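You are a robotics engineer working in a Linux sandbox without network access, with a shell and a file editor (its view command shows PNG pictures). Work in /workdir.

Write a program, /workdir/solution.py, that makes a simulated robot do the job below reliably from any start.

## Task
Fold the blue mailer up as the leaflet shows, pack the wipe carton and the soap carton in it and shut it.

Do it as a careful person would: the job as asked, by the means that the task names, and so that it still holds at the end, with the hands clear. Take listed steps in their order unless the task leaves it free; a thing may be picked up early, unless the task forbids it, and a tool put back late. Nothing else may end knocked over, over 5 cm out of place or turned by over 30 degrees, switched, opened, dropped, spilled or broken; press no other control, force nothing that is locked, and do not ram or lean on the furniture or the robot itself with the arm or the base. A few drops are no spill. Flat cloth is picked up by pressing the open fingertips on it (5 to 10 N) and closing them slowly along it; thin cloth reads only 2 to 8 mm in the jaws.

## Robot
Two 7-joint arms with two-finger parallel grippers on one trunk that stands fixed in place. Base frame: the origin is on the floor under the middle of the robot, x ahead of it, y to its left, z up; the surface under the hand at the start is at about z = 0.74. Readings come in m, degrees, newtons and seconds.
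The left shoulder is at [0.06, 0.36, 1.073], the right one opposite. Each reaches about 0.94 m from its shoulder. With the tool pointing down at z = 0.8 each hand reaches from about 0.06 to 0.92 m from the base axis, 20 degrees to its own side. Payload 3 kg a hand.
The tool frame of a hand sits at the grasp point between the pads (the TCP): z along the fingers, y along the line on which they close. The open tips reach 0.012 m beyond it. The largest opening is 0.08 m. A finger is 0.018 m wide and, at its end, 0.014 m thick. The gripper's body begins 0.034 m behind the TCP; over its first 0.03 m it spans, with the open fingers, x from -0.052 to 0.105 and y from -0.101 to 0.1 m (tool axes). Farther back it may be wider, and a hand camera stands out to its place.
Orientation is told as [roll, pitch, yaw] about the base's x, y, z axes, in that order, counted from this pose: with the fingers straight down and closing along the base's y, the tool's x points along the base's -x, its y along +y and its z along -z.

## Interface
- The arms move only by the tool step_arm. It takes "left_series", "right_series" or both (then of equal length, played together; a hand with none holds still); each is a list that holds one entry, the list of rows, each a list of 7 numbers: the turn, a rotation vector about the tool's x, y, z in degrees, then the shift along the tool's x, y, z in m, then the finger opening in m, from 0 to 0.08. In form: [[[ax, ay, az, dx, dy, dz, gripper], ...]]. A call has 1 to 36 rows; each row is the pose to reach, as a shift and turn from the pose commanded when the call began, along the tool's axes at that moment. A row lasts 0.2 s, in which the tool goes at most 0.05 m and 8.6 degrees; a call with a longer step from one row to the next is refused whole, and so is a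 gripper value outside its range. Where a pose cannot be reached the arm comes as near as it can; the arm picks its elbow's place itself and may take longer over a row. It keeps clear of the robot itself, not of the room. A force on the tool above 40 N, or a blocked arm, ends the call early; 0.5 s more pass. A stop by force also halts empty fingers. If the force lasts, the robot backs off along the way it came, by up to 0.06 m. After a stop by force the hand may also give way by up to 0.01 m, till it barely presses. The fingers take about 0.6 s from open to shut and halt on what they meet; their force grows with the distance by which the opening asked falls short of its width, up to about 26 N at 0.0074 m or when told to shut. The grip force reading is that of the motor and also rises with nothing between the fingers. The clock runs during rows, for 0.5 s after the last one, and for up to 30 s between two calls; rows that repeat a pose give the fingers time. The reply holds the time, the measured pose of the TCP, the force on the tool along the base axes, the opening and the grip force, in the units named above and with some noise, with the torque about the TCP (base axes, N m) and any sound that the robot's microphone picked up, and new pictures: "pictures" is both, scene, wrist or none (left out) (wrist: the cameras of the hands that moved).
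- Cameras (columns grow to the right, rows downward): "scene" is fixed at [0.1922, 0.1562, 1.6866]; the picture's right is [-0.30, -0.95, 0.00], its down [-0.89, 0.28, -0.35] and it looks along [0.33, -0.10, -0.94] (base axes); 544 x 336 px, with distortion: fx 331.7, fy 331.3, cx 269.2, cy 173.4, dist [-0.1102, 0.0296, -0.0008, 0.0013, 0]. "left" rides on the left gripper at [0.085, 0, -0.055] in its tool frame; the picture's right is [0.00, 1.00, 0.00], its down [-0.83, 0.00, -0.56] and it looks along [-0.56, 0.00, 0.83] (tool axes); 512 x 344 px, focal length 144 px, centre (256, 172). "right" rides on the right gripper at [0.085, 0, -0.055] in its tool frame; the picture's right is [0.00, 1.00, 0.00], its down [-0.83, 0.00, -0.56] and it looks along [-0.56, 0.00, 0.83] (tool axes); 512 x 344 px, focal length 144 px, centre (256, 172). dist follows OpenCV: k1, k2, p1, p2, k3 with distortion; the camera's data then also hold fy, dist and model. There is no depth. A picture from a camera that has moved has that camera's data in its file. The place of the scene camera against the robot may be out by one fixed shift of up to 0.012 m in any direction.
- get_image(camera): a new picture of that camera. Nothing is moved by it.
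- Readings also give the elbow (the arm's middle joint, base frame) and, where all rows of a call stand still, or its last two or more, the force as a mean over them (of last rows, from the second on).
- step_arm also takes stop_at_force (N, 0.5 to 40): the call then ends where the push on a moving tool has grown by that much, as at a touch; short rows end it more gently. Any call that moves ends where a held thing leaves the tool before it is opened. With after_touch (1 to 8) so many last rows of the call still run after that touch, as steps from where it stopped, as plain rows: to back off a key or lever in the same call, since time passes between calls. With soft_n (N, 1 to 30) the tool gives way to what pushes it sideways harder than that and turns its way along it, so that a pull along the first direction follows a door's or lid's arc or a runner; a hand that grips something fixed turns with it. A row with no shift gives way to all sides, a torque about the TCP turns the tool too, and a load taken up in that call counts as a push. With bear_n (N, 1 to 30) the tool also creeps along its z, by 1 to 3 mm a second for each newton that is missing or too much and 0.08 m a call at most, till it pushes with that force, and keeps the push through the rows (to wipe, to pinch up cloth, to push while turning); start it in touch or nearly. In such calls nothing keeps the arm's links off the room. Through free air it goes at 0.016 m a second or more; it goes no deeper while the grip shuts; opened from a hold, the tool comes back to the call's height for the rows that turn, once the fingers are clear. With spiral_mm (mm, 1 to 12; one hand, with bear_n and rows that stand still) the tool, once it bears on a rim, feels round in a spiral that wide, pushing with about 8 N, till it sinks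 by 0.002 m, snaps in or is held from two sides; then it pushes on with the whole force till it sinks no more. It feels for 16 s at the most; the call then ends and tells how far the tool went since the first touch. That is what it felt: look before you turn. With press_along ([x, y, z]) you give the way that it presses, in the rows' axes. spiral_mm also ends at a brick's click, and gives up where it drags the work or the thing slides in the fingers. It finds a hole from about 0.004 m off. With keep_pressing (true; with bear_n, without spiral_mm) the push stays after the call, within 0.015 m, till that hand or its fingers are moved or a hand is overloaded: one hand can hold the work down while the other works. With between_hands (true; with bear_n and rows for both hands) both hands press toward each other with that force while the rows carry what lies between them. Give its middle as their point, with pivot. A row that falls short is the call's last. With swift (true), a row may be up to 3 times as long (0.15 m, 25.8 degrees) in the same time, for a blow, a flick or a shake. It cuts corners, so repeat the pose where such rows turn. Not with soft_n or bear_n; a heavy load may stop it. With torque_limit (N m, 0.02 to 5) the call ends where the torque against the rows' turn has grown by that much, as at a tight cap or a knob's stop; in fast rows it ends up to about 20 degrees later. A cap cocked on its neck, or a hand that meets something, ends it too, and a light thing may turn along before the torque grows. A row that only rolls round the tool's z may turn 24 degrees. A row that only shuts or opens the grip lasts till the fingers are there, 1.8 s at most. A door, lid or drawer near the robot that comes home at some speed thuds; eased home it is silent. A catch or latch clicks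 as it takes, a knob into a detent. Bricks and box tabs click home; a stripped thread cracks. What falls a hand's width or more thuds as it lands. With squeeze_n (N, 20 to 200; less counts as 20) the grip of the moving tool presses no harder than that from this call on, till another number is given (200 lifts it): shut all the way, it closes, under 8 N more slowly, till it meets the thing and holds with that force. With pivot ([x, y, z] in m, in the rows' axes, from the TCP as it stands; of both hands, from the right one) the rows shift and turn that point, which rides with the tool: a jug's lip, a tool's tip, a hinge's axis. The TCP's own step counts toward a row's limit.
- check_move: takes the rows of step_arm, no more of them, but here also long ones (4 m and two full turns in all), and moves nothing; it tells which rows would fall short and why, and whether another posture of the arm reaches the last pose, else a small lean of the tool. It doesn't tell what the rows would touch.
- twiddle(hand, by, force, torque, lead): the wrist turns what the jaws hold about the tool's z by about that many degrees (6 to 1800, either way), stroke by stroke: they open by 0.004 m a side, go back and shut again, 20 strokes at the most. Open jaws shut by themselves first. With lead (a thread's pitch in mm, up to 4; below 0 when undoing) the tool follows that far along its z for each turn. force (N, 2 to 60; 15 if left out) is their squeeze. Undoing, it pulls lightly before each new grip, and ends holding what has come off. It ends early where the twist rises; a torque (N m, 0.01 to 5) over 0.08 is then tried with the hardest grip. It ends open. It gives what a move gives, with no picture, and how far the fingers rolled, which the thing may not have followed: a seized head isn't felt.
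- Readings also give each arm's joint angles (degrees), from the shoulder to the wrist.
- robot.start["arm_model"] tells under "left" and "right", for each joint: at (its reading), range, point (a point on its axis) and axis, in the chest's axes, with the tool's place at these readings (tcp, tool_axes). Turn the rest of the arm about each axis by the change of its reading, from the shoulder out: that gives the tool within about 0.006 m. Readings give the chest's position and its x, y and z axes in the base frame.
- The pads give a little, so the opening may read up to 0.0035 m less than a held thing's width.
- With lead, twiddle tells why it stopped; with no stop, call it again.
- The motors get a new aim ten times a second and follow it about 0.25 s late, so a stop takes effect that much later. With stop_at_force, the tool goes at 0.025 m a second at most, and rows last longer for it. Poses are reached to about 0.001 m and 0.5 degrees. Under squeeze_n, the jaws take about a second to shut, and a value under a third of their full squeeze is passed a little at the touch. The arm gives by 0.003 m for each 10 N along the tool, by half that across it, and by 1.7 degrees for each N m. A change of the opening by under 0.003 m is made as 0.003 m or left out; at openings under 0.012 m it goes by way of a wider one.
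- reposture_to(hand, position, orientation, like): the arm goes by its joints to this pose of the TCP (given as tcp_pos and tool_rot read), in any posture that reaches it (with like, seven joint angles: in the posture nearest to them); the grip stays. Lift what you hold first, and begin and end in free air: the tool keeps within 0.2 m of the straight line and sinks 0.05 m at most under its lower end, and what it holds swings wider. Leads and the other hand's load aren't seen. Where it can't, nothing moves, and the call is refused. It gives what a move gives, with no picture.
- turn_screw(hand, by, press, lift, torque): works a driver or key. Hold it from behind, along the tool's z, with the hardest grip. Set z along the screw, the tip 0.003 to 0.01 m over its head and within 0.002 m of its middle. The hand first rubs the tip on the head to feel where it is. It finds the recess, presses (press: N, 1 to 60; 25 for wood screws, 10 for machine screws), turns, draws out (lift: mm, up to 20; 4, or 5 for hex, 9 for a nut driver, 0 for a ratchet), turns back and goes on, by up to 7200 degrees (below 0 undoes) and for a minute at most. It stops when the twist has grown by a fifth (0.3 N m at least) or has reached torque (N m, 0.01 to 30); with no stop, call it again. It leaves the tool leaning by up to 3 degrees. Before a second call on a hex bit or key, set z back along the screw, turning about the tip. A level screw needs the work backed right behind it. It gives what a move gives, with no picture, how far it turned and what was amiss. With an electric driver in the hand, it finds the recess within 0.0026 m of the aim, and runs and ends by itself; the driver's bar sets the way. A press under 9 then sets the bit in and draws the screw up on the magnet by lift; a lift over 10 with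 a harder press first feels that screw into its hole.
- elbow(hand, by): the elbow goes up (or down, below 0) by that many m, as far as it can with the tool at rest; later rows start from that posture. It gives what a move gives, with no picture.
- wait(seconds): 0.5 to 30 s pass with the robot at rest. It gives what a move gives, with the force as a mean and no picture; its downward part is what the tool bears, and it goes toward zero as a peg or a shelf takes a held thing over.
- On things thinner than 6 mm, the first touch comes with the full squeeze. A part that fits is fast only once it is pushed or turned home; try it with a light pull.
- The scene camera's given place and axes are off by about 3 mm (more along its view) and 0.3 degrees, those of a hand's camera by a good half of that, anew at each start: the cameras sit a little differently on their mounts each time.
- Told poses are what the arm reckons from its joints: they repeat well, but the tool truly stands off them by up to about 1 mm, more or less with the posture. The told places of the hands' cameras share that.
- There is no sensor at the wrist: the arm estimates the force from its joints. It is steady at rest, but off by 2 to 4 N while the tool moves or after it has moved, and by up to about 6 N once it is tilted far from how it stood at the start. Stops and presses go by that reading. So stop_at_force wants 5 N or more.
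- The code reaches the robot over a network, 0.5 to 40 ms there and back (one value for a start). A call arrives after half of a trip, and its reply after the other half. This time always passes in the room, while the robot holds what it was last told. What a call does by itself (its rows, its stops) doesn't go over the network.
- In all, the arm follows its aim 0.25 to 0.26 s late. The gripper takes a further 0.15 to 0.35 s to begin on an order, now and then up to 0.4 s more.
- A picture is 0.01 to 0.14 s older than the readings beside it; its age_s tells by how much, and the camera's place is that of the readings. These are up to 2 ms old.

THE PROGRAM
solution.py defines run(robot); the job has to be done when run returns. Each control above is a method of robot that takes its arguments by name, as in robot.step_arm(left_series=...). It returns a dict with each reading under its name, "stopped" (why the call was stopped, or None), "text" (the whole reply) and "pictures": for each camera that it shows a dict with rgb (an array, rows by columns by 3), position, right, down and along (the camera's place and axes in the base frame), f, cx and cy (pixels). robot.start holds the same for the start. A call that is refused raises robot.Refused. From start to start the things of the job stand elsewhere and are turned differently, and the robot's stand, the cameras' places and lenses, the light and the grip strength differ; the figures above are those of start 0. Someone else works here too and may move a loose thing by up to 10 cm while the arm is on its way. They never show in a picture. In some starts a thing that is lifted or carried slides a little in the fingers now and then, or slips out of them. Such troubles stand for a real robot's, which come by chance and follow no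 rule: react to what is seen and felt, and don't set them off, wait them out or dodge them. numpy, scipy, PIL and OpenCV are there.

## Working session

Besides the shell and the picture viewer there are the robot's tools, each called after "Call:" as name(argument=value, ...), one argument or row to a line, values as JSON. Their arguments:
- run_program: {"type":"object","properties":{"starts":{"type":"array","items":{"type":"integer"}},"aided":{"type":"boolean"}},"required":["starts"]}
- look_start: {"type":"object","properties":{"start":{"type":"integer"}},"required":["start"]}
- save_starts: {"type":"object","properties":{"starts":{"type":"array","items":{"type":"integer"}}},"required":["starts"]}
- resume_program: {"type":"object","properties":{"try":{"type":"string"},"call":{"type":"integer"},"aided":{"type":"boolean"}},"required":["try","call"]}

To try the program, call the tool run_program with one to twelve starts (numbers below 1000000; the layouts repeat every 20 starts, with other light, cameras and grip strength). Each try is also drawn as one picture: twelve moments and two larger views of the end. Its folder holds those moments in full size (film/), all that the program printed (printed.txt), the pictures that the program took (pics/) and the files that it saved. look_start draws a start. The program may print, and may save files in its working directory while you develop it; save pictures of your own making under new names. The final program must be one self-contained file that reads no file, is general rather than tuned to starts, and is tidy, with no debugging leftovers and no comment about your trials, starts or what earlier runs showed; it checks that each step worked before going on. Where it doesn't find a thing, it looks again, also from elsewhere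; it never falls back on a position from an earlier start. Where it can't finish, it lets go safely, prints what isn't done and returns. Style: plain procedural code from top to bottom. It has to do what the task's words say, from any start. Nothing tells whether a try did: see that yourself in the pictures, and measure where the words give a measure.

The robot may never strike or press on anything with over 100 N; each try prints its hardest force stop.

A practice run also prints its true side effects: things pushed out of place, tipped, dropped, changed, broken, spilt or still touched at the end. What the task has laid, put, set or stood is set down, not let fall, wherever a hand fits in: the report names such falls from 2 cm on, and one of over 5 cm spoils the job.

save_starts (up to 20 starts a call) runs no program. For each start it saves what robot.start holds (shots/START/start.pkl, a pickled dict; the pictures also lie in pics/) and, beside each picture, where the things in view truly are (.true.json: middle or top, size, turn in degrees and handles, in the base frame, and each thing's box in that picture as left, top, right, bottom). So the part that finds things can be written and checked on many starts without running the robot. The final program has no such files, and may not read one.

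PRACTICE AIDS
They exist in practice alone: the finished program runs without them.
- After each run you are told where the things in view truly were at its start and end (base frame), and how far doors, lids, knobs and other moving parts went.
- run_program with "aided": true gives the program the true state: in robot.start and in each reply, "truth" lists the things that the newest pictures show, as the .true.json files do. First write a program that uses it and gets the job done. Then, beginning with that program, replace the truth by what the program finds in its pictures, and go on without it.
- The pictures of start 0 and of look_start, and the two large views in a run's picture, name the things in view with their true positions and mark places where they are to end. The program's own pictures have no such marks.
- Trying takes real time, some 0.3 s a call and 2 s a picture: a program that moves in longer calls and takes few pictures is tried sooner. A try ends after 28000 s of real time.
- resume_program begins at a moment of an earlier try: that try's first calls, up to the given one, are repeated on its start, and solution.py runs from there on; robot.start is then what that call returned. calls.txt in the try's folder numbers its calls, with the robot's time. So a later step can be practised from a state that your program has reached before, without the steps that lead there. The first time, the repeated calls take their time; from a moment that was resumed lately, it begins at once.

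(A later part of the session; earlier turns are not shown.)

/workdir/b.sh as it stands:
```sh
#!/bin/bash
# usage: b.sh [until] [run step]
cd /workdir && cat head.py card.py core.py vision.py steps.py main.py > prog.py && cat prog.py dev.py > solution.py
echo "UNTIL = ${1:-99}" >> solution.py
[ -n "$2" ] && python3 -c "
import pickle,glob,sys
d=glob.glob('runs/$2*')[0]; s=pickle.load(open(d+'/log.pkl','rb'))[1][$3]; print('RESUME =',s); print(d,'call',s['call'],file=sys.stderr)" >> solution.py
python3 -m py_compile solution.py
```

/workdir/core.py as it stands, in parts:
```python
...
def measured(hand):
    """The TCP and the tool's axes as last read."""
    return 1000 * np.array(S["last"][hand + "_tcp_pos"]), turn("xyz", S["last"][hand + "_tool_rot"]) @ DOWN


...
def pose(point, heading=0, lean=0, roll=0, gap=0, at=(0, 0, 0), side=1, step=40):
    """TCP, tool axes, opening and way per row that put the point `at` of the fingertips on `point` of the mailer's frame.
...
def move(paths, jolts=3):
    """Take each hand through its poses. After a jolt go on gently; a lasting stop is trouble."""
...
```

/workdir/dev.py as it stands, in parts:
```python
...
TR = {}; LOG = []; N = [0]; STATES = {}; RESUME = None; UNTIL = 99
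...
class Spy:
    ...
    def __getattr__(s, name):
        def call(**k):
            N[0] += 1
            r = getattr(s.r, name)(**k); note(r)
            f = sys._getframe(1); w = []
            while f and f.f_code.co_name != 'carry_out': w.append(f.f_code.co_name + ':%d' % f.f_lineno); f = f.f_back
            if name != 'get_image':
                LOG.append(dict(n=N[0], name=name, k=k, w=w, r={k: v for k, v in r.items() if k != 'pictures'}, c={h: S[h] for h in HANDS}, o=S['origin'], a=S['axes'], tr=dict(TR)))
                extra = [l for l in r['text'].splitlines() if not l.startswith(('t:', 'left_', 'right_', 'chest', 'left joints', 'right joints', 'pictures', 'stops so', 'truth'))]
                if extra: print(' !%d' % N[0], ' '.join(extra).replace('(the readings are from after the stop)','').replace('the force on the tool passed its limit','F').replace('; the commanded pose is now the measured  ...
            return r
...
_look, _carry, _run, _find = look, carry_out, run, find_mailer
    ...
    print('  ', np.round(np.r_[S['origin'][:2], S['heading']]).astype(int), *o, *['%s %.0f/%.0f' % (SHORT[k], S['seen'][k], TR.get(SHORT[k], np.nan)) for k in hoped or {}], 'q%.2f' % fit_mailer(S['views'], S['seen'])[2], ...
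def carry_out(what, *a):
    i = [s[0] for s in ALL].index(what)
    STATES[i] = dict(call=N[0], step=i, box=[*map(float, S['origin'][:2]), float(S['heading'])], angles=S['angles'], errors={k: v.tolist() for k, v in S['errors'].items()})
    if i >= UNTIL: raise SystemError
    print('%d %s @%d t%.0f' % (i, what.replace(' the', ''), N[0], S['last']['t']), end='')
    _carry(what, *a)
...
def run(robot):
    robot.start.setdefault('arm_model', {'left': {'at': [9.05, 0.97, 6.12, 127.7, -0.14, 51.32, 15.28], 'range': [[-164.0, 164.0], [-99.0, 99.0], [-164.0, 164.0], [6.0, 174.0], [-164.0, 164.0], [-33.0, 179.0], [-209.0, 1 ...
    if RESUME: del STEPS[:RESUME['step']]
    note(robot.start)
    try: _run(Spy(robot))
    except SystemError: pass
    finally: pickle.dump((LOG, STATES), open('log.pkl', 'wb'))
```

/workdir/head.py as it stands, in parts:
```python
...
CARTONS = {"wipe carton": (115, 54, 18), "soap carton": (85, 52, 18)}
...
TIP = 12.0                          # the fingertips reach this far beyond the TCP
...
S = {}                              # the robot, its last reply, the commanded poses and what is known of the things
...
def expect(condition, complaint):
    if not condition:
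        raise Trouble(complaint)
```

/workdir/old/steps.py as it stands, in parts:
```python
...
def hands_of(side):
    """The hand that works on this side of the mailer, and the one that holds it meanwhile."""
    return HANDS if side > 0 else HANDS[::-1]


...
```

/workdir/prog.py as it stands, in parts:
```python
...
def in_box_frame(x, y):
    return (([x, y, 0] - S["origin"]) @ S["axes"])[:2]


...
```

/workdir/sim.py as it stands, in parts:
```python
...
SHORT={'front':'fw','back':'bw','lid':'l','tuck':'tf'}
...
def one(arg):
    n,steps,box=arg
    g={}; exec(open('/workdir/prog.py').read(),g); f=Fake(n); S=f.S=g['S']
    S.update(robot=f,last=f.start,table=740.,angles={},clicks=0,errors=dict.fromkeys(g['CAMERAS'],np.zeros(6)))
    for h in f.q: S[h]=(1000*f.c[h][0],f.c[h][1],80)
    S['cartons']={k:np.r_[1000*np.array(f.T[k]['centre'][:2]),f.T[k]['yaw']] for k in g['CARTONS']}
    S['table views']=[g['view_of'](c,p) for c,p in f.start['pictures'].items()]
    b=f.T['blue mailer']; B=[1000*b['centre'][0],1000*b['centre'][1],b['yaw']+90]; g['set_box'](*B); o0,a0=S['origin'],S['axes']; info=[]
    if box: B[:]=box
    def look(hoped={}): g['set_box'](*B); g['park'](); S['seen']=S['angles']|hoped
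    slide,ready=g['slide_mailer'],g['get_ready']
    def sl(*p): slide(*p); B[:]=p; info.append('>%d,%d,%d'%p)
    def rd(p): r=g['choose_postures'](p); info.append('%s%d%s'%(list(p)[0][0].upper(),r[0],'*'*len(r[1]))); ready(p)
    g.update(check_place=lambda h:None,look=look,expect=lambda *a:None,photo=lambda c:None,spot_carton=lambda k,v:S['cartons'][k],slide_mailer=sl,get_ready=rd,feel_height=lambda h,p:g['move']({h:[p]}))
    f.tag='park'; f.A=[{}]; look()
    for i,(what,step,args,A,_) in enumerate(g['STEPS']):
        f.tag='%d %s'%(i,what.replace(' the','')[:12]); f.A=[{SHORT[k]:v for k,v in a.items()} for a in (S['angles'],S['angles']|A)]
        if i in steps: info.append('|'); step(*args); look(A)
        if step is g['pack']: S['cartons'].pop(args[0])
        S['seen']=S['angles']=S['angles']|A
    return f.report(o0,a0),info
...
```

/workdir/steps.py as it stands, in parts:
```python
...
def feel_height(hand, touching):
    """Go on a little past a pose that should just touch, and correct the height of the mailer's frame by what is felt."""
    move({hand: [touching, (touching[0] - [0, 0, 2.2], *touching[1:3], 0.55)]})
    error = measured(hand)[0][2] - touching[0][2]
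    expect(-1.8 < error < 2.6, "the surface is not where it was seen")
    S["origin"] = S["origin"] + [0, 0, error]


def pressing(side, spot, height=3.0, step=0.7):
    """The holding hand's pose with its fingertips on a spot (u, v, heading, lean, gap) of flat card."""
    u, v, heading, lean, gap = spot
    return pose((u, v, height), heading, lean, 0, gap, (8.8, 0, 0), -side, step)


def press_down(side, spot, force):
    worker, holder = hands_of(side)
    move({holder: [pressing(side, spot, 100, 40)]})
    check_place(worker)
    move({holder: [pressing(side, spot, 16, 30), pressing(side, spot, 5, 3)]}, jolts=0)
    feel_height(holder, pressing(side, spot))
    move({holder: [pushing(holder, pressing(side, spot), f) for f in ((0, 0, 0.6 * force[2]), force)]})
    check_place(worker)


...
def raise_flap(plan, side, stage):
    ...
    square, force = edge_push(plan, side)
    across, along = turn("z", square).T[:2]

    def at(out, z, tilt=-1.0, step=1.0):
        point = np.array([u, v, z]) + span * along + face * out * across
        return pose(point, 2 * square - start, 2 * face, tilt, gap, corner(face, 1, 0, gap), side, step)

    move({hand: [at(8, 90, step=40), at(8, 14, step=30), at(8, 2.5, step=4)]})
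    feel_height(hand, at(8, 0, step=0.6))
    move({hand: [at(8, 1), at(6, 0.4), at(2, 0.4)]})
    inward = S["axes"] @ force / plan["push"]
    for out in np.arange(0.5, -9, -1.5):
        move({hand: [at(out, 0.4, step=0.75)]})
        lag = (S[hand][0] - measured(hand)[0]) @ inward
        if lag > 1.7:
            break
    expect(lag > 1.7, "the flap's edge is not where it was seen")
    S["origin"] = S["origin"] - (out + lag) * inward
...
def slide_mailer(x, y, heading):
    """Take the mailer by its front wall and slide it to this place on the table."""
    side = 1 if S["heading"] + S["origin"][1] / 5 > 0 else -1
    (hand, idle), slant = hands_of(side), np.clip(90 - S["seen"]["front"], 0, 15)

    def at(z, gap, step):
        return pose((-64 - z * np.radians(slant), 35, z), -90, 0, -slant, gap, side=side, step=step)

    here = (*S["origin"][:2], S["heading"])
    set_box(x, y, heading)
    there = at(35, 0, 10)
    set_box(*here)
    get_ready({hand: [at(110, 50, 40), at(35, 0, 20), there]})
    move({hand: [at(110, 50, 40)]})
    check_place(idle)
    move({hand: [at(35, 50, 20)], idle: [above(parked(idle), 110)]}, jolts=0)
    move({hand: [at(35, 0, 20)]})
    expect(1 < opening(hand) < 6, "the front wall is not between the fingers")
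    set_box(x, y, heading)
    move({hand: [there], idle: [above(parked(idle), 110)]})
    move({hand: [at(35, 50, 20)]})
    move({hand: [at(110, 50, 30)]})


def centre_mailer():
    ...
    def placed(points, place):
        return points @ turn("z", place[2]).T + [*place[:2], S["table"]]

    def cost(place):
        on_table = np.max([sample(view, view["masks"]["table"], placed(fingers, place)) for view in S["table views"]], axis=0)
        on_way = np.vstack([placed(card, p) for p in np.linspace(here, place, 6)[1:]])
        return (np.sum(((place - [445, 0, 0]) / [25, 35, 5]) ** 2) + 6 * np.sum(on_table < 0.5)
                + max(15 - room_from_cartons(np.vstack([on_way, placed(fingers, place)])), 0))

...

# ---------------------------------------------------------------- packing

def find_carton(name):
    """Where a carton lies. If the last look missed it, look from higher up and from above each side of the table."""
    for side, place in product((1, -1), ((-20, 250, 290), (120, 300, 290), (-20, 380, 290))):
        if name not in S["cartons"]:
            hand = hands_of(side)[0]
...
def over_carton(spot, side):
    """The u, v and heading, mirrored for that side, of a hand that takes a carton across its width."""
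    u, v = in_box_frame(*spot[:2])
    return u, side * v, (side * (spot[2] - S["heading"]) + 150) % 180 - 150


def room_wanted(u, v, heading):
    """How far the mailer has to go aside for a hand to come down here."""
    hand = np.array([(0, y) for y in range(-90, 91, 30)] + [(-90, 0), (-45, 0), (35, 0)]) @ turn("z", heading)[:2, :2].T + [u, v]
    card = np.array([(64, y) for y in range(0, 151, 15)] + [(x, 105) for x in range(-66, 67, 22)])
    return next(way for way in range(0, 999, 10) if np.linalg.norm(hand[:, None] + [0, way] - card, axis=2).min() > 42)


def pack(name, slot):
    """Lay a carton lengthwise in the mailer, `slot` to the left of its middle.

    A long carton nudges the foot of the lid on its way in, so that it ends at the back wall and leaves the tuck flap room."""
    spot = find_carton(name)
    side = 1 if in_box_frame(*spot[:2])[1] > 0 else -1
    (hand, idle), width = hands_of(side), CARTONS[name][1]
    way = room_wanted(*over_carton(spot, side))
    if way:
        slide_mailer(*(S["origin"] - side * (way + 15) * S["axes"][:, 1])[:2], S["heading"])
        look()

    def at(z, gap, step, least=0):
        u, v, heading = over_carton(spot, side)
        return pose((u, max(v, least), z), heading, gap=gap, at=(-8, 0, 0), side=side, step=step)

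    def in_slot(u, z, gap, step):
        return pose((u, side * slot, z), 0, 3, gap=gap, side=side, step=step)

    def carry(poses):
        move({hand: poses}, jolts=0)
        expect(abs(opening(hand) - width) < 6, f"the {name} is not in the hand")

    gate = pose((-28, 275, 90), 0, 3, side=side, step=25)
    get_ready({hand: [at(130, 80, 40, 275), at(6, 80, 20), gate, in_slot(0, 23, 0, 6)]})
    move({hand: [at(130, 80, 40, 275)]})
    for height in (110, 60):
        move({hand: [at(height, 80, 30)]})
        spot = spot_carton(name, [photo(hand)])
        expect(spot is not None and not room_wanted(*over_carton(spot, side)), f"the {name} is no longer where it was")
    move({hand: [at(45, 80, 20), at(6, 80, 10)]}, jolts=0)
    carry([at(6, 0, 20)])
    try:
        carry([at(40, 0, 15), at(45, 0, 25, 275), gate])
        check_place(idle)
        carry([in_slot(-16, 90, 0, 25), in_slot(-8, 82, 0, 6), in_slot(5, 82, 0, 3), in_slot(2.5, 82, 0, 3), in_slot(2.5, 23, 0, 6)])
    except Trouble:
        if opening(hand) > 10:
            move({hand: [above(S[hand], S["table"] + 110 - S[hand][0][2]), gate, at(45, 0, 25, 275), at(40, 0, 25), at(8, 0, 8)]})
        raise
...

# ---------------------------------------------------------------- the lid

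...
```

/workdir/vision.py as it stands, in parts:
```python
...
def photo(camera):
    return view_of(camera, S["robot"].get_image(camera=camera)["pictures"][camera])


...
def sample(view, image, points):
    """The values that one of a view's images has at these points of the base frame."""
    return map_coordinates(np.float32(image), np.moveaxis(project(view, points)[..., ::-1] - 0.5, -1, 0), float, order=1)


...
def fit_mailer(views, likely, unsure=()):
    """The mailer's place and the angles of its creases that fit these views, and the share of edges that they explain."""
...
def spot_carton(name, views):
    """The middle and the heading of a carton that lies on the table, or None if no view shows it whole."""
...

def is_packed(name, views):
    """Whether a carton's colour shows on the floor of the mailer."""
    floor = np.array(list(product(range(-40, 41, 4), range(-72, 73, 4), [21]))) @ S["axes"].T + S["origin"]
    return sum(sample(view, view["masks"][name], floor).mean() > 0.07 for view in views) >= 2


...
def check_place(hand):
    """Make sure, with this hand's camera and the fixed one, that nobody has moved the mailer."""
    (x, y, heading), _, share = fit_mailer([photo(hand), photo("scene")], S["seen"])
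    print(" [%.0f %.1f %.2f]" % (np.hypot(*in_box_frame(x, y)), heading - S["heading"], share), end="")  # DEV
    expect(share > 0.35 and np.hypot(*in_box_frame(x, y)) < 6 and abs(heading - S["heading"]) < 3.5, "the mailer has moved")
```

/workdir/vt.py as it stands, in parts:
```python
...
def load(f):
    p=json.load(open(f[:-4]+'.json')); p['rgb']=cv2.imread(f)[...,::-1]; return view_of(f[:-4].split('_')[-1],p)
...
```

View /workdir/runs/056_start201/film.png

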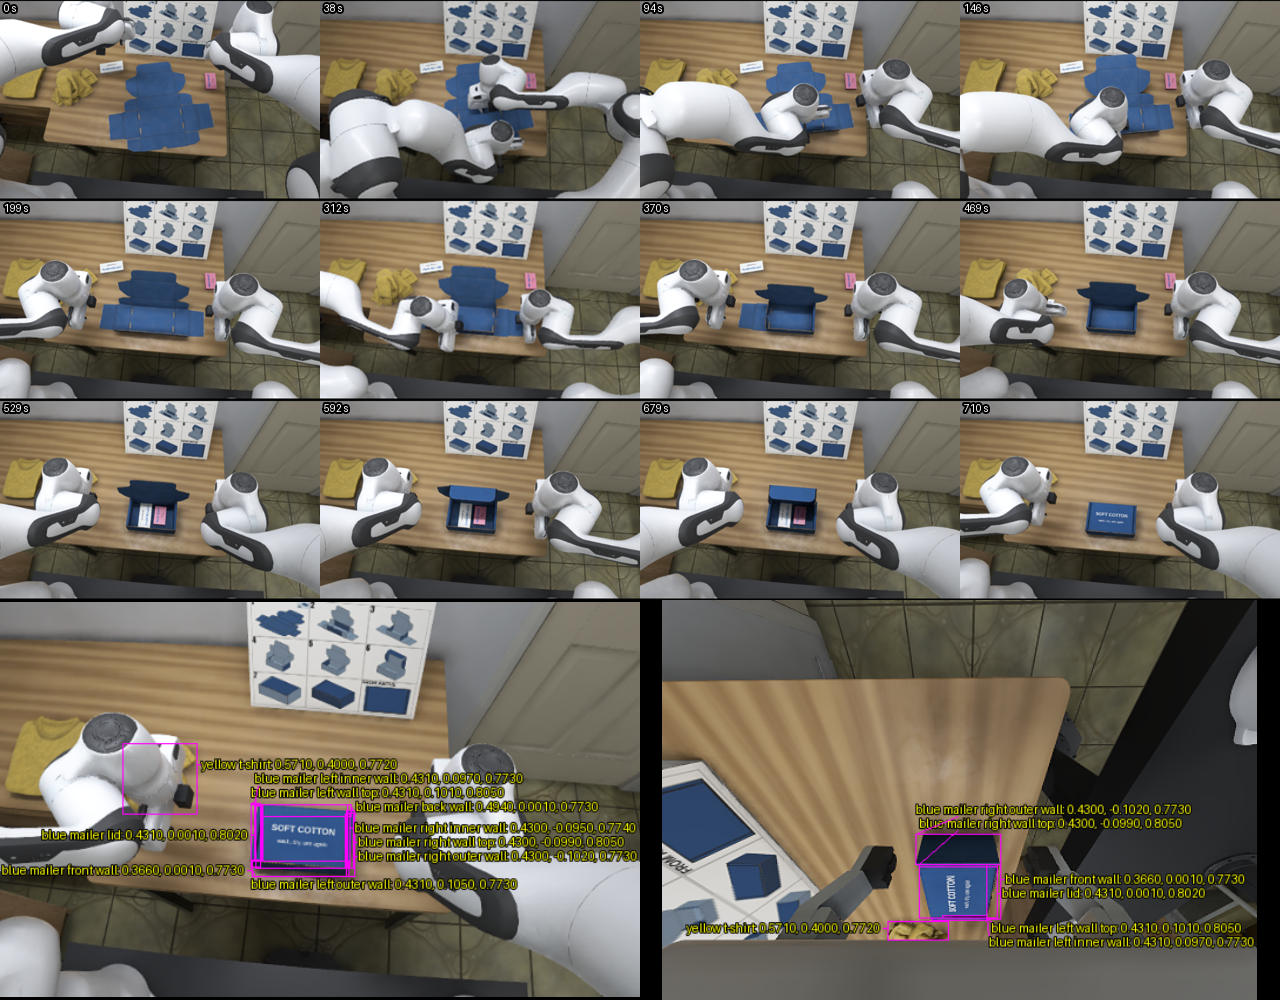

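```bash
cd /workdir; cp prog.py old/prog_056.py; python3 lg.py 056_start201 238 272 soap | cut -c1-190; grep -E "heard|leaves|left the" runs/056_start201/calls.txt | head; python3 - <<'E'
import pickle
for e in pickle.load(open('/workdir/runs/056_start201/log.pkl','rb'))[0]:
    if 246<=e['n']<=250: print(e['n'],e['r']['right_gripper_force'],e['r']['right_width'],e['r']['stopped'],e['r']['t'])
E
```

```text
239 get_ready:275 R-20,-249,310 e0.2,0.7,-0.3 F-1,-1,-0 w79.6 soap 209,-263,9 4 t0 
240 get_ready:276 soap 209,-263,9 4 t0 
241 get_ready:278 R-20,-250,160 e0.1,0.0,0.1 F-1,0,0 w79.6 soap 209,-263,9 4 t0 
242 pack:869 R201,-276,130 e-0.1,0.1,-0.2 F-2,1,1 w79.6 soap 209,-263,9 4 t0 
243 pack:871 R201,-262,110 e0.0,0.3,0.4 F-1,0,0 w79.6 soap 209,-263,9 4 t0 
245 pack:871 R202,-264,60 e0.3,0.0,0.2 F-2,1,-0 w79.6 soap 206,-263,9 4 t0 
247 pack:874 R201,-263,6 e-0.1,-0.1,0.2 F-3,-1,0 w79.6 soap 126,-261,9 15 t0 
248 carry:864 R201,-263,6 e-0.2,-0.0,0.2 F-3,-1,0 w0.0 soap 126,-261,9 15 t0 
249 get_clear:201 L-29,249,160 e0.0,0.0,0.0 F-2,1,1 w80.0 R201,-263,6 e0.0,0.0,0.0 F-3,-1,0 w20.0 soap 126,-261,9 15 t0 
250 get_clear:204 L-20,250,280 e-0.3,-0.2,-0.1 F-2,0,1 w80.0 soap 126,-261,9 15 t0 
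251 get_clear:204 R-20,-250,279 e-0.0,-0.3,-0.7 F0,2,0 w80.0 soap 126,-261,9 15 t0 
252 park:196 L-20,250,160 e0.2,0.2,0.4 F-0,1,1 w80.0 R-20,-250,159 e0.1,0.1,-0.9 F0,0,-0 w80.0 soap 126,-261,9 15 t0 
256 pack:869 R120,-277,130 e0.1,-0.3,-0.2 F-2,-1,-1 w80.0 soap 127,-261,9 16 t0 
257 pack:871 R119,-262,110 e-0.4,-0.1,-0.3 F-3,1,-1 w80.0 soap 127,-261,9 16 t0 
259 pack:871 R120,-262,61 e-0.1,0.2,0.6 F-2,0,-1 w80.0 soap 127,-261,9 16 t0 
261 pack:874 R119,-263,6 e-0.4,-0.1,0.2 F-3,-0,-2 w80.0 soap 127,-261,9 16 t0 
262 carry:864 R119,-263,6 e-0.3,-0.1,0.2 F-3,-0,-2 w51.6 soap 128,-261,9 16 t0 
263 carry:864 R-28,-275,89 e-0.4,0.2,-0.6 F-2,1,-3 w51.6 soap -20,-275,92 -0 t3 
266 carry:864 R2,-34,23 e-0.3,-0.1,0.2 F-4,2,-2 w51.6 soap 11,-34,27 -0 t3 
267 pack:884 R2,-34,23 e-0.2,-0.0,-0.2 F-3,2,-1 w61.6 soap 11,-34,12 -0 t0 
268 pack:885 R-25,-121,140 e-0.0,-0.8,-0.2 F-1,1,-1 w61.6 soap 11,-34,12 -0 t0 
269 park:196 L-20,250,160 e0.2,-0.1,0.2 F-0,0,1 w80.0 R-20,-250,160 e0.1,0.2,-0.4 F-2,2,-2 w79.6 soap 11,-34,12 -0 t0 
247 0.1 0.0796 None 495.7
248 18.9 0.0 None 497.2
249 0.0 0.02 None 498.4
250 0.0 0.02 None 499.9
```

```bash
cd /workdir && cat > t16.py <<'E'
import pickle,glob,sys,numpy as np
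from scipy.spatial.transform import Rotation as Rot
np.set_printoptions(precision=0,suppress=True,linewidth=200)
for run in sorted(glob.glob('runs/%s/log.pkl'%sys.argv[1])):
    L=pickle.load(open(run,'rb'))[0]; o=run[5:-8]; 
    for e,nx in zip(L,L[1:]):
        if any(w.startswith('carry:') for w in e['w']):
            h='left' if 'left_series' in e['k'] else 'right'; k='wipe carton' if h=='left' else 'soap carton'; t=e['tr'][k]; r=e['r']; R=Rot.from_euler('xyz',r[h+'_tool_rot'],degrees=True).as_matrix()
            o+=' %s%s t%d'%(k[0],1000*(np.array(t['centre'])-r[h+'_tcp_pos'])@R,t['tilt'])
            p=(1000*np.array(nx['tr'][k]['centre'])-1000*np.array(nx['tr']['blue mailer']['centre']))@e['a']
            if p[2]<20 and abs(p[1])<90: o+=' => %s |'%p
    print(o)
E
python3 t16.py '05[2-6]*'; python3 lg.py 054_start146 272 285 wipe | cut -c1-150; grep -h -o "heard: .*" runs/054_start146/printed.txt; python3 - <<'E'
import pickle
for e in pickle.load(open('/workdir/runs/054_start146/log.pkl','rb'))[0]:
    if 278<=e['n']<=281: print(e['n'],e['r']['stopped'],e['r']['t'], len(e['k']['left_series'][0]))
E
```

```text
052_start14
053_start14
054_start100
054_start121
054_start146 w[ 9. -1. -9.] t0 w[ 50.   7. -76.] t0 w[ 7. -1. -9.] t0 w[ 7. -0. -9.] t3 w[ 7. -1. -9.] t3 => [ 4. 35. 11.] | s[10. -1. -9.] t0 s[10. -1. -9.] t3 s[10. -2. -9.] t3 => [ 14. -34.  11.] |
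054_start163
056_start200 w[ 7. -0. -9.] t0 w[ 7.  0. -9.] t3 w[  7.  -0. -10.] t3 => [ 4. 33. 11.] | s[ 8. -0. -9.] t0 s[ 9. -0. -9.] t3 s[ 8. -1. -9.] t3 => [ 11. -35.  11.] |
056_start201 w[ 8.  0. -9.] t0 w[ 8. -1. -9.] t3 w[ 7. -0. -9.] t3 => [ 5. 34. 11.] | s[-74.   7.  -9.] t0 s[ 9. -0. -9.] t0 s[  9.  -0. -10.] t3 s[ 9.  0. -9.] t3 => [ 10. -33.  11.] |
056_start209 w[ 6. -0. -8.] t0 w[ 7.  0. -8.] t3 w[ 6. -1. -8.] t3 => [ 5. 33. 11.] | s[10.  1. -9.] t0 s[10.  0. -9.] t3 s[10.  1. -9.] t3 => [ 12. -33.  11.] |
056_start212 w[ 9.  0. -9.] t0 w[ 8. -0. -9.] t3 w[ 9.  0. -9.] t3 => [ 4. 33. 11.] | s[ 8.  0. -9.] t0 s[ 9. -0. -9.] t3 s[ 9. -0. -9.] t3 => [ 12. -35.  11.] |
272 park:194 L-20,250,161 e0.2,-0.2,0.6 F2,-2,2 w79.9 R-20,-250,160 e-0.4,0.4,-0.4 F-0,-2,-2 w79.9 wipe 9,34,12 -0 t0 
276 get_ready:273 R-20,-250,310 e-0.2,0.3,-0.4 F-1,-1,-3 w79.9 wipe 4,34,12 0 t0 
277 get_ready:274 wipe 4,34,12 0 t0 
278 get_ready:276 R-20,-250,161 e0.1,-0.0,0.5 F2,-1,-2 w79.9 wipe 4,34,12 0 t0 
279 pack:865 R233,-275,130 e0.7,0.8,0.3 F-2,-1,-3 w79.9 wipe 4,34,12 0 t0 
280 pack:867 R233,-193,109 e0.4,-1.3,-0.7 F1,-2,-4 w79.9 wipe 4,34,12 0 t0 
282 pack:867 R231,-193,60 e-0.2,0.6,0.1 F1,-2,-2 w79.9 wipe 4,34,12 0 t0 
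284 pack:870 R230,-192,7 e0.2,0.2,0.5 F-1,-1,-1 w79.9 wipe 4,34,12 0 t0 
285 carry:860 R230,-192,6 e0.3,0.1,0.1 F1,-2,-2 w51.5 wipe 4,34,12 0 t0 
heard: click, click
heard: click, clickTraceback (most recent call last):
  File "<stdin>", line 3, in <module>
KeyError: 'left_series'
```

```bash
cd /workdir && python3 - <<'E'
import pickle,numpy as np
L=pickle.load(open('/workdir/runs/054_start146/log.pkl','rb'))[0]
i=[k for k,e in enumerate(L) if any(w.startswith('carry:') for w in e['w'])][0]
for e in L[i-3:i+4]:
    r=e['r']; t=e['tr']['wipe carton']; print(e['n'],r['stopped'],r['t'], len(e['k'].get('left_series',[[]])[0]),np.round(1000*np.array(r['left_tcp_pos'])),round(r['left_tool_rot'][2]),r['left_width'],r['left_gripper_force'],t['centre'],t['yaw'])
E
```

```text
243 None 534.7 1 [669. 310. 862.] -16 0.0799 0.0 [0.678, 0.304, 0.749] -16.0
245 None 535.8 2 [671. 306. 812.] -16 0.0799 0.1 [0.678, 0.304, 0.749] -16.0
247 None 537.4 5 [670. 308. 759.] -16 0.0799 0.0 [0.678, 0.304, 0.749] -16.0
248 None 539.0 1 [670. 308. 758.] -16 0.0522 28.2 [0.678, 0.304, 0.749] -16.0
250 stopped in row 11 (left hand): the held thing left the tool; the commanded pose is now the measured one 541.9 15 [520. 293. 823.] -6 0.0 22.5 [0.573, 0.294, 0.749] -9.0
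251 None 543.0 1 [520. 293. 823.] -6 0.0202 0.0 [0.573, 0.294, 0.749] -9.0
252 None 547.0 17 [ 418.  256. 1032.] -90 0.0799 0.0 [0.573, 0.294, 0.749] -9.0
```

```bash
cd /workdir && python3 - <<'E'
s=open('vision.py').read()
s=s.replace('''def is_packed(name, views):''','''def slid_by(name, hand):
    """How far a held carton sits ahead of its place in the hand, judged by the end that faces the hand's camera."""
    view, (place, axes) = photo(hand), measured(hand)
    shifts = np.arange(-25, 25, 0.5)
    strip = np.stack(np.meshgrid(CARTONS[name][0] / 2 - LEAD - shifts, range(-22, 23, 4), [TIP + 6]), -1)[:, :, 0]
    return shifts[np.argmax(sample(view, view["masks"][name], place + strip @ axes.T).mean(axis=0) > 0.5)]


def on_table(points):
    """Which of these points of the base frame were seen to lie on the bare table or on the mailer."""
    return np.max([sample(view, view["masks"]["table"], points) for view in S["table views"]], axis=0) > 0.5


def is_packed(name, views):''')
s=s.replace('''    print(" [%.0f %.1f %.2f]" % (np.hypot(*in_box_frame(x, y)), heading - S["heading"], share), end="")  # DEV
''','')
open('vision.py','w').write(s)
s=open('head.py').read()
s=s.replace('''WOOD =''','''LEAD = 8.0                          # a carton is held with its middle this far ahead of the fingers
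WOOD =''')
open('head.py','w').write(s)
s=open('steps.py').read()
s=s.replace('''        on_table = np.max([sample(view, view["masks"]["table"], placed(fingers, place)) for view in S["table views"]], axis=0)
''','').replace("6 * np.sum(on_table < 0.5)","6 * np.sum(~on_table(placed(fingers, place)))")
s=s.replace('''def pack(name, slot):''','''def lane_wanted(u, v, side):
    """How far the mailer has to go aside for a carton that lies here to be carried past the lid over bare table."""
    lane = np.array([(x, side * (LANE + 20), 0) for x in np.linspace(-28, max(u - 70, 0), 6)]) @ S["axes"].T + S["origin"]
    return next(way for way in range(0, 999, 10) if LANE - way < v + 10 or on_table(lane - side * way * S["axes"][:, 1]).all())


def pack(name, slot):''')
s=s.replace('''# ---------------------------------------------------------------- packing

''','''# ---------------------------------------------------------------- packing

LANE = 275   # this far from the mailer's middle a hand gets past the wing of the lid


''')
a=s.index('def pack(name'); b=s.index('# ---------------------------------------------------------------- the lid')
p=s[a:b].replace('275','LANE').replace('at=(-8, 0, 0)','at=(-LEAD, 0, 0)')
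p=p.replace("way = room_wanted(*over_carton(spot, side))","way = max(room_wanted(*over_carton(spot, side)), lane_wanted(*over_carton(spot, side)[:2], side))")
p=p.replace('''    for height in (110, 60):
        move({hand: [at(height, 80, 30)]})
        spot = spot_carton(name, [photo(hand)])
        expect(spot is not None and not room_wanted(*over_carton(spot, side)), f"the {name} is no longer where it was")
    move({hand: [at(45, 80, 20), at(6, 80, 10)]}, jolts=0)
''','''    for height in (110, 60, 32, 32, 32):
        move({hand: [at(height, 80, 30)]})
        before, spot = spot, spot_carton(name, [photo(hand)])
        expect(spot is not None and not room_wanted(*over_carton(spot, side)), f"the {name} is no longer where it was")
        if height == 32 and np.linalg.norm((spot - before)[:2]) < 4:
            break
    move({hand: [at(28, 80, 20), at(6, 80, 6)]}, jolts=0)
''')
p=p.replace('''        check_place(idle)
''','''        check_place(idle)
        slid = slid_by(name, hand)
        expect(abs(slid) < 12, f"the {name} has slid in the hand")
''').replace("return pose((u, side * slot, z)","return pose((u - slid, side * slot, z)")
s=s[:a]+p+s[b:]
s=s.replace('''    feel_height(hand, at(8, 0, step=0.6))
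''','''    feel_height(hand, at(8, 0, step=0.6))   # there is nothing to feel where the edge overhangs the table
''')
s=s.replace('''    """Go on a little past a pose that should just touch, and correct the height of the mailer's frame by what is felt."""''','''    """Whether a surface is felt a little past a pose that should just touch it. If so, correct the height of the mailer's frame."""''')
s=s.replace('''    expect(-1.8 < error < 2.6, "the surface is not where it was seen")
    S["origin"] = S["origin"] + [0, 0, error]
''','''    expect(error < 2.6, "something is under the fingers")
    if error > -1.8:
        S["origin"] = S["origin"] + [0, 0, error]
    return error > -1.8
''')
s=s.replace('''    feel_height(holder, pressing(side, spot))
''','''    expect(feel_height(holder, pressing(side, spot)), "the card is not under the fingers")
''')
open('steps.py','w').write(s)

s=open('dev.py').read()
a=s.index('def look(hoped'); b=s.index('def carry_out(')
s=s[:a]+'''NOTES = []; _slid = slid_by
def slid_by(name, hand):
    r = _slid(name, hand); print('slid', r, end=' '); return r
def look(hoped=None):
    _look(hoped); o = []
    if 'blue mailer' in TR:
        t = TR['blue mailer']; o += ['e', np.r_[S['origin'][:2], S['heading']] - [*(1000*np.array(t['centre'][:2])), t['yaw']+90]]
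    NOTES.append(' '.join(map(str, ['  ', N[0], np.round(np.r_[S['origin'][:2], S['heading']]).astype(int), *o, *['%s %.0f/%.0f' % (SHORT[k], S['seen'][k], TR.get(SHORT[k], np.nan)) for k in hoped or {} if k in S['seen']], 'q%.2f' % fit_mailer(S['views'], S['seen'])[2], 'c%d' % len(S['cartons'])])))
'''+s[b:]
s=s.replace("""    print('%d %s @%d t%.0f' % (i, what.replace(' the', ''), N[0], S['last']['t']), end='')""","""    NOTES.append('%d %s @%d t%.0f' % (i, what.replace(' the', ''), N[0], S['last']['t']))""")
s=s.replace("if extra: print","if extra and extra != ['heard: click, click']: print")
s=s.replace("finally: pickle.dump((LOG, STATES), open('log.pkl', 'wb'))","finally: pickle.dump((LOG, STATES), open('log.pkl', 'wb')); open('notes.txt', 'w').write('\\n'.join(NOTES))")
open('dev.py','w').write(s)
s=open('sim.py').read()
s=s.replace("g.update(check_place","g.update(slid_by=lambda *a:0,check_place")
open('sim.py','w').write(s)
E
./b.sh; OMP_NUM_THREADS=1 python3 sim.py "range(20)" "[3,9,10,11]"
```

```text
multiprocessing.pool.RemoteTraceback: 
"""
Traceback (most recent call last):
  File "/workdir/sim.py", line 107, in one
    if i in steps: info.append('|'); step(*args); look(A)
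                                     ~~~~^^^^^^^
  File "<string>", line 891, in pack
  File "<string>", line 884, in in_slot
NameError: cannot access free variable 'slid' where it is not associated with a value in enclosing scope. Did you mean: 'slice'?
"""

The above exception was the direct cause of the following exception:

Traceback (most recent call last):
  File "/workdir/sim.py", line 114, in <module>
    for k,(n,(rep,info)) in enumerate(zip(lay,mp.Pool(2).map(one,[(n,steps,None) if isinstance(n,int) else (14,steps,n) for n in lay]))):
                                              ~~~~~~~~~~~~~~^^^^^^^^^^^^^^^^^^^^^^^^^^^^^^^^^^^^^^^^^^^^^^^^^^^^^^^^^^^^^^^^^^^^^^^^^^
NameError: cannot access free variable 'slid' where it is not associated with a value in enclosing scope
```

```bash
cd /workdir && python3 - <<'E'
s=open('steps.py').read()
s=s.replace("(hand, idle), width = hands_of(side), CARTONS[name][1]","(hand, idle), width, slid = hands_of(side), CARTONS[name][1], 0")
open('steps.py','w').write(s)
E
./b.sh; OMP_NUM_THREADS=1 python3 sim.py "range(20)" "[3,9,10,11]" 2>&1 | tail -30; python3 - <<'E'
import pickle,numpy as np
LAY=pickle.load(open('/workdir/layouts.pkl','rb'))
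for n in range(20): print(n,*[np.round(1000*np.array(LAY[n][k]['centre'][:2])).astype(int) for k in ('yellow t-shirt','wipe carton','soap carton') if k in LAY[n]],end=' ;\n' if n%2 else ' ; ')
E
```

```text
0 | L29 >445,30,0 | L21* | L26 >445,85,0 R30 | L25 >445,0,0
1 | L31 >445,0,0 | L17* | R23 |
2 | L20 >425,0,0 | L16* | R26 >425,25,0 R18 | L23 >445,0,0
3 | R23 >445,0,0 | R30 >445,-35,0 L26* | R19* | R32 >445,0,0
4 | L27 >445,0,0 | R30 >445,-25,0 L22* | R20* |
5 | L34 >445,0,0 | L23 | R32 >445,25,0 R19* |
6 | L31 >445,15,0 | L21 | L28 >445,70,0 R24 | L27 >445,0,0
7 | L22 >445,-15,0 | L18* | R15* |
8 | R24 >445,0,0 | L15* | R23 |
9 | R27 >435,-15,4 | L15 | L26 >431,29,4 R28 | L21 >445,0,0
10 | R26 >425,-15,-8 | L25* | R2 | R24 >435,0,0
11 | R37 >445,0,0 | L14* | R17* |
12 | R31 >445,30,-4 | L22 | L26 >448,84,-4 R30* | L26 >445,0,0
13 | R23 >435,0,0 | R28 >435,-55,0 L7* | R16* | R26 >435,0,0
14 | L39 >445,0,0 | L20* | R33 >445,25,0 R21 |
15 | L39 >445,0,0 | L14* | R32 >445,25,0 R26* |
16 | R22 >445,0,0 | R29 >445,-45,0 L28* | R29 >445,-10,0 R22 |
17 | R31 >425,0,0 | L15* | R16 | R26 >445,0,0
18 | L31 >435,30,0 | L17* | L26 >435,75,0 R29 | L23 >445,0,0
19 | R29 >445,0,0 | L19* | R23* |
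park     
3 centre maile   
9 pack wipe ca   reach -1(8) lim 6(9),6(2),6(17),7(18) card 20(13),22(16),22(2),22(17) leaf -13(12),8(1),24(14) shirt -8(4),-2(5),-1(8),-1(11) hcard 11(4),11(16),11(13),11(3)
10 pack soap ca   lim 0(10),6(17),7(2) card 22(13),22(12),22(10),22(14) leaf 20(5) hcard 10(9),11(15),11(5),11(14)
11 centre packe   hcard 11(17),11(3),11(13),11(10)
0 [571 500] [698 298] [ 604 -175] ; 1 [571 400] [692 226] [ 655 -265] ;
2 [521 450] [625 256] [ 554 -228] ; 3 [521 399] [594 215] [ 636 -253] ;
4 [571 399] [589 221] [ 623 -259] ; 5 [571 449] [629 271] [ 682 -211] ;
6 [678 304] [ 684 -187] ; 7 [521 400] [592 223] [ 639 -241] ;
8 [521 399] [623 216] [ 570 -274] ; 9 [521 450] [553 263] [ 586 -223] ;
10 [615 174] [ 552 -275] ; 11 [571 400] [648 214] [ 648 -253] ;
12 [571 499] [703 280] [ 670 -184] ; 13 [521 350] [624 166] [ 621 -300] ;
14 [744 233] [ 713 -208] ; 15 [621 450] [698 233] [ 724 -223] ;
16 [588 191] [ 556 -284] ; 17 [571 400] [642 200] [ 648 -260] ;
18 [641 313] [ 570 -182] ; 19 [571 400] [650 205] [ 677 -283] ;
```

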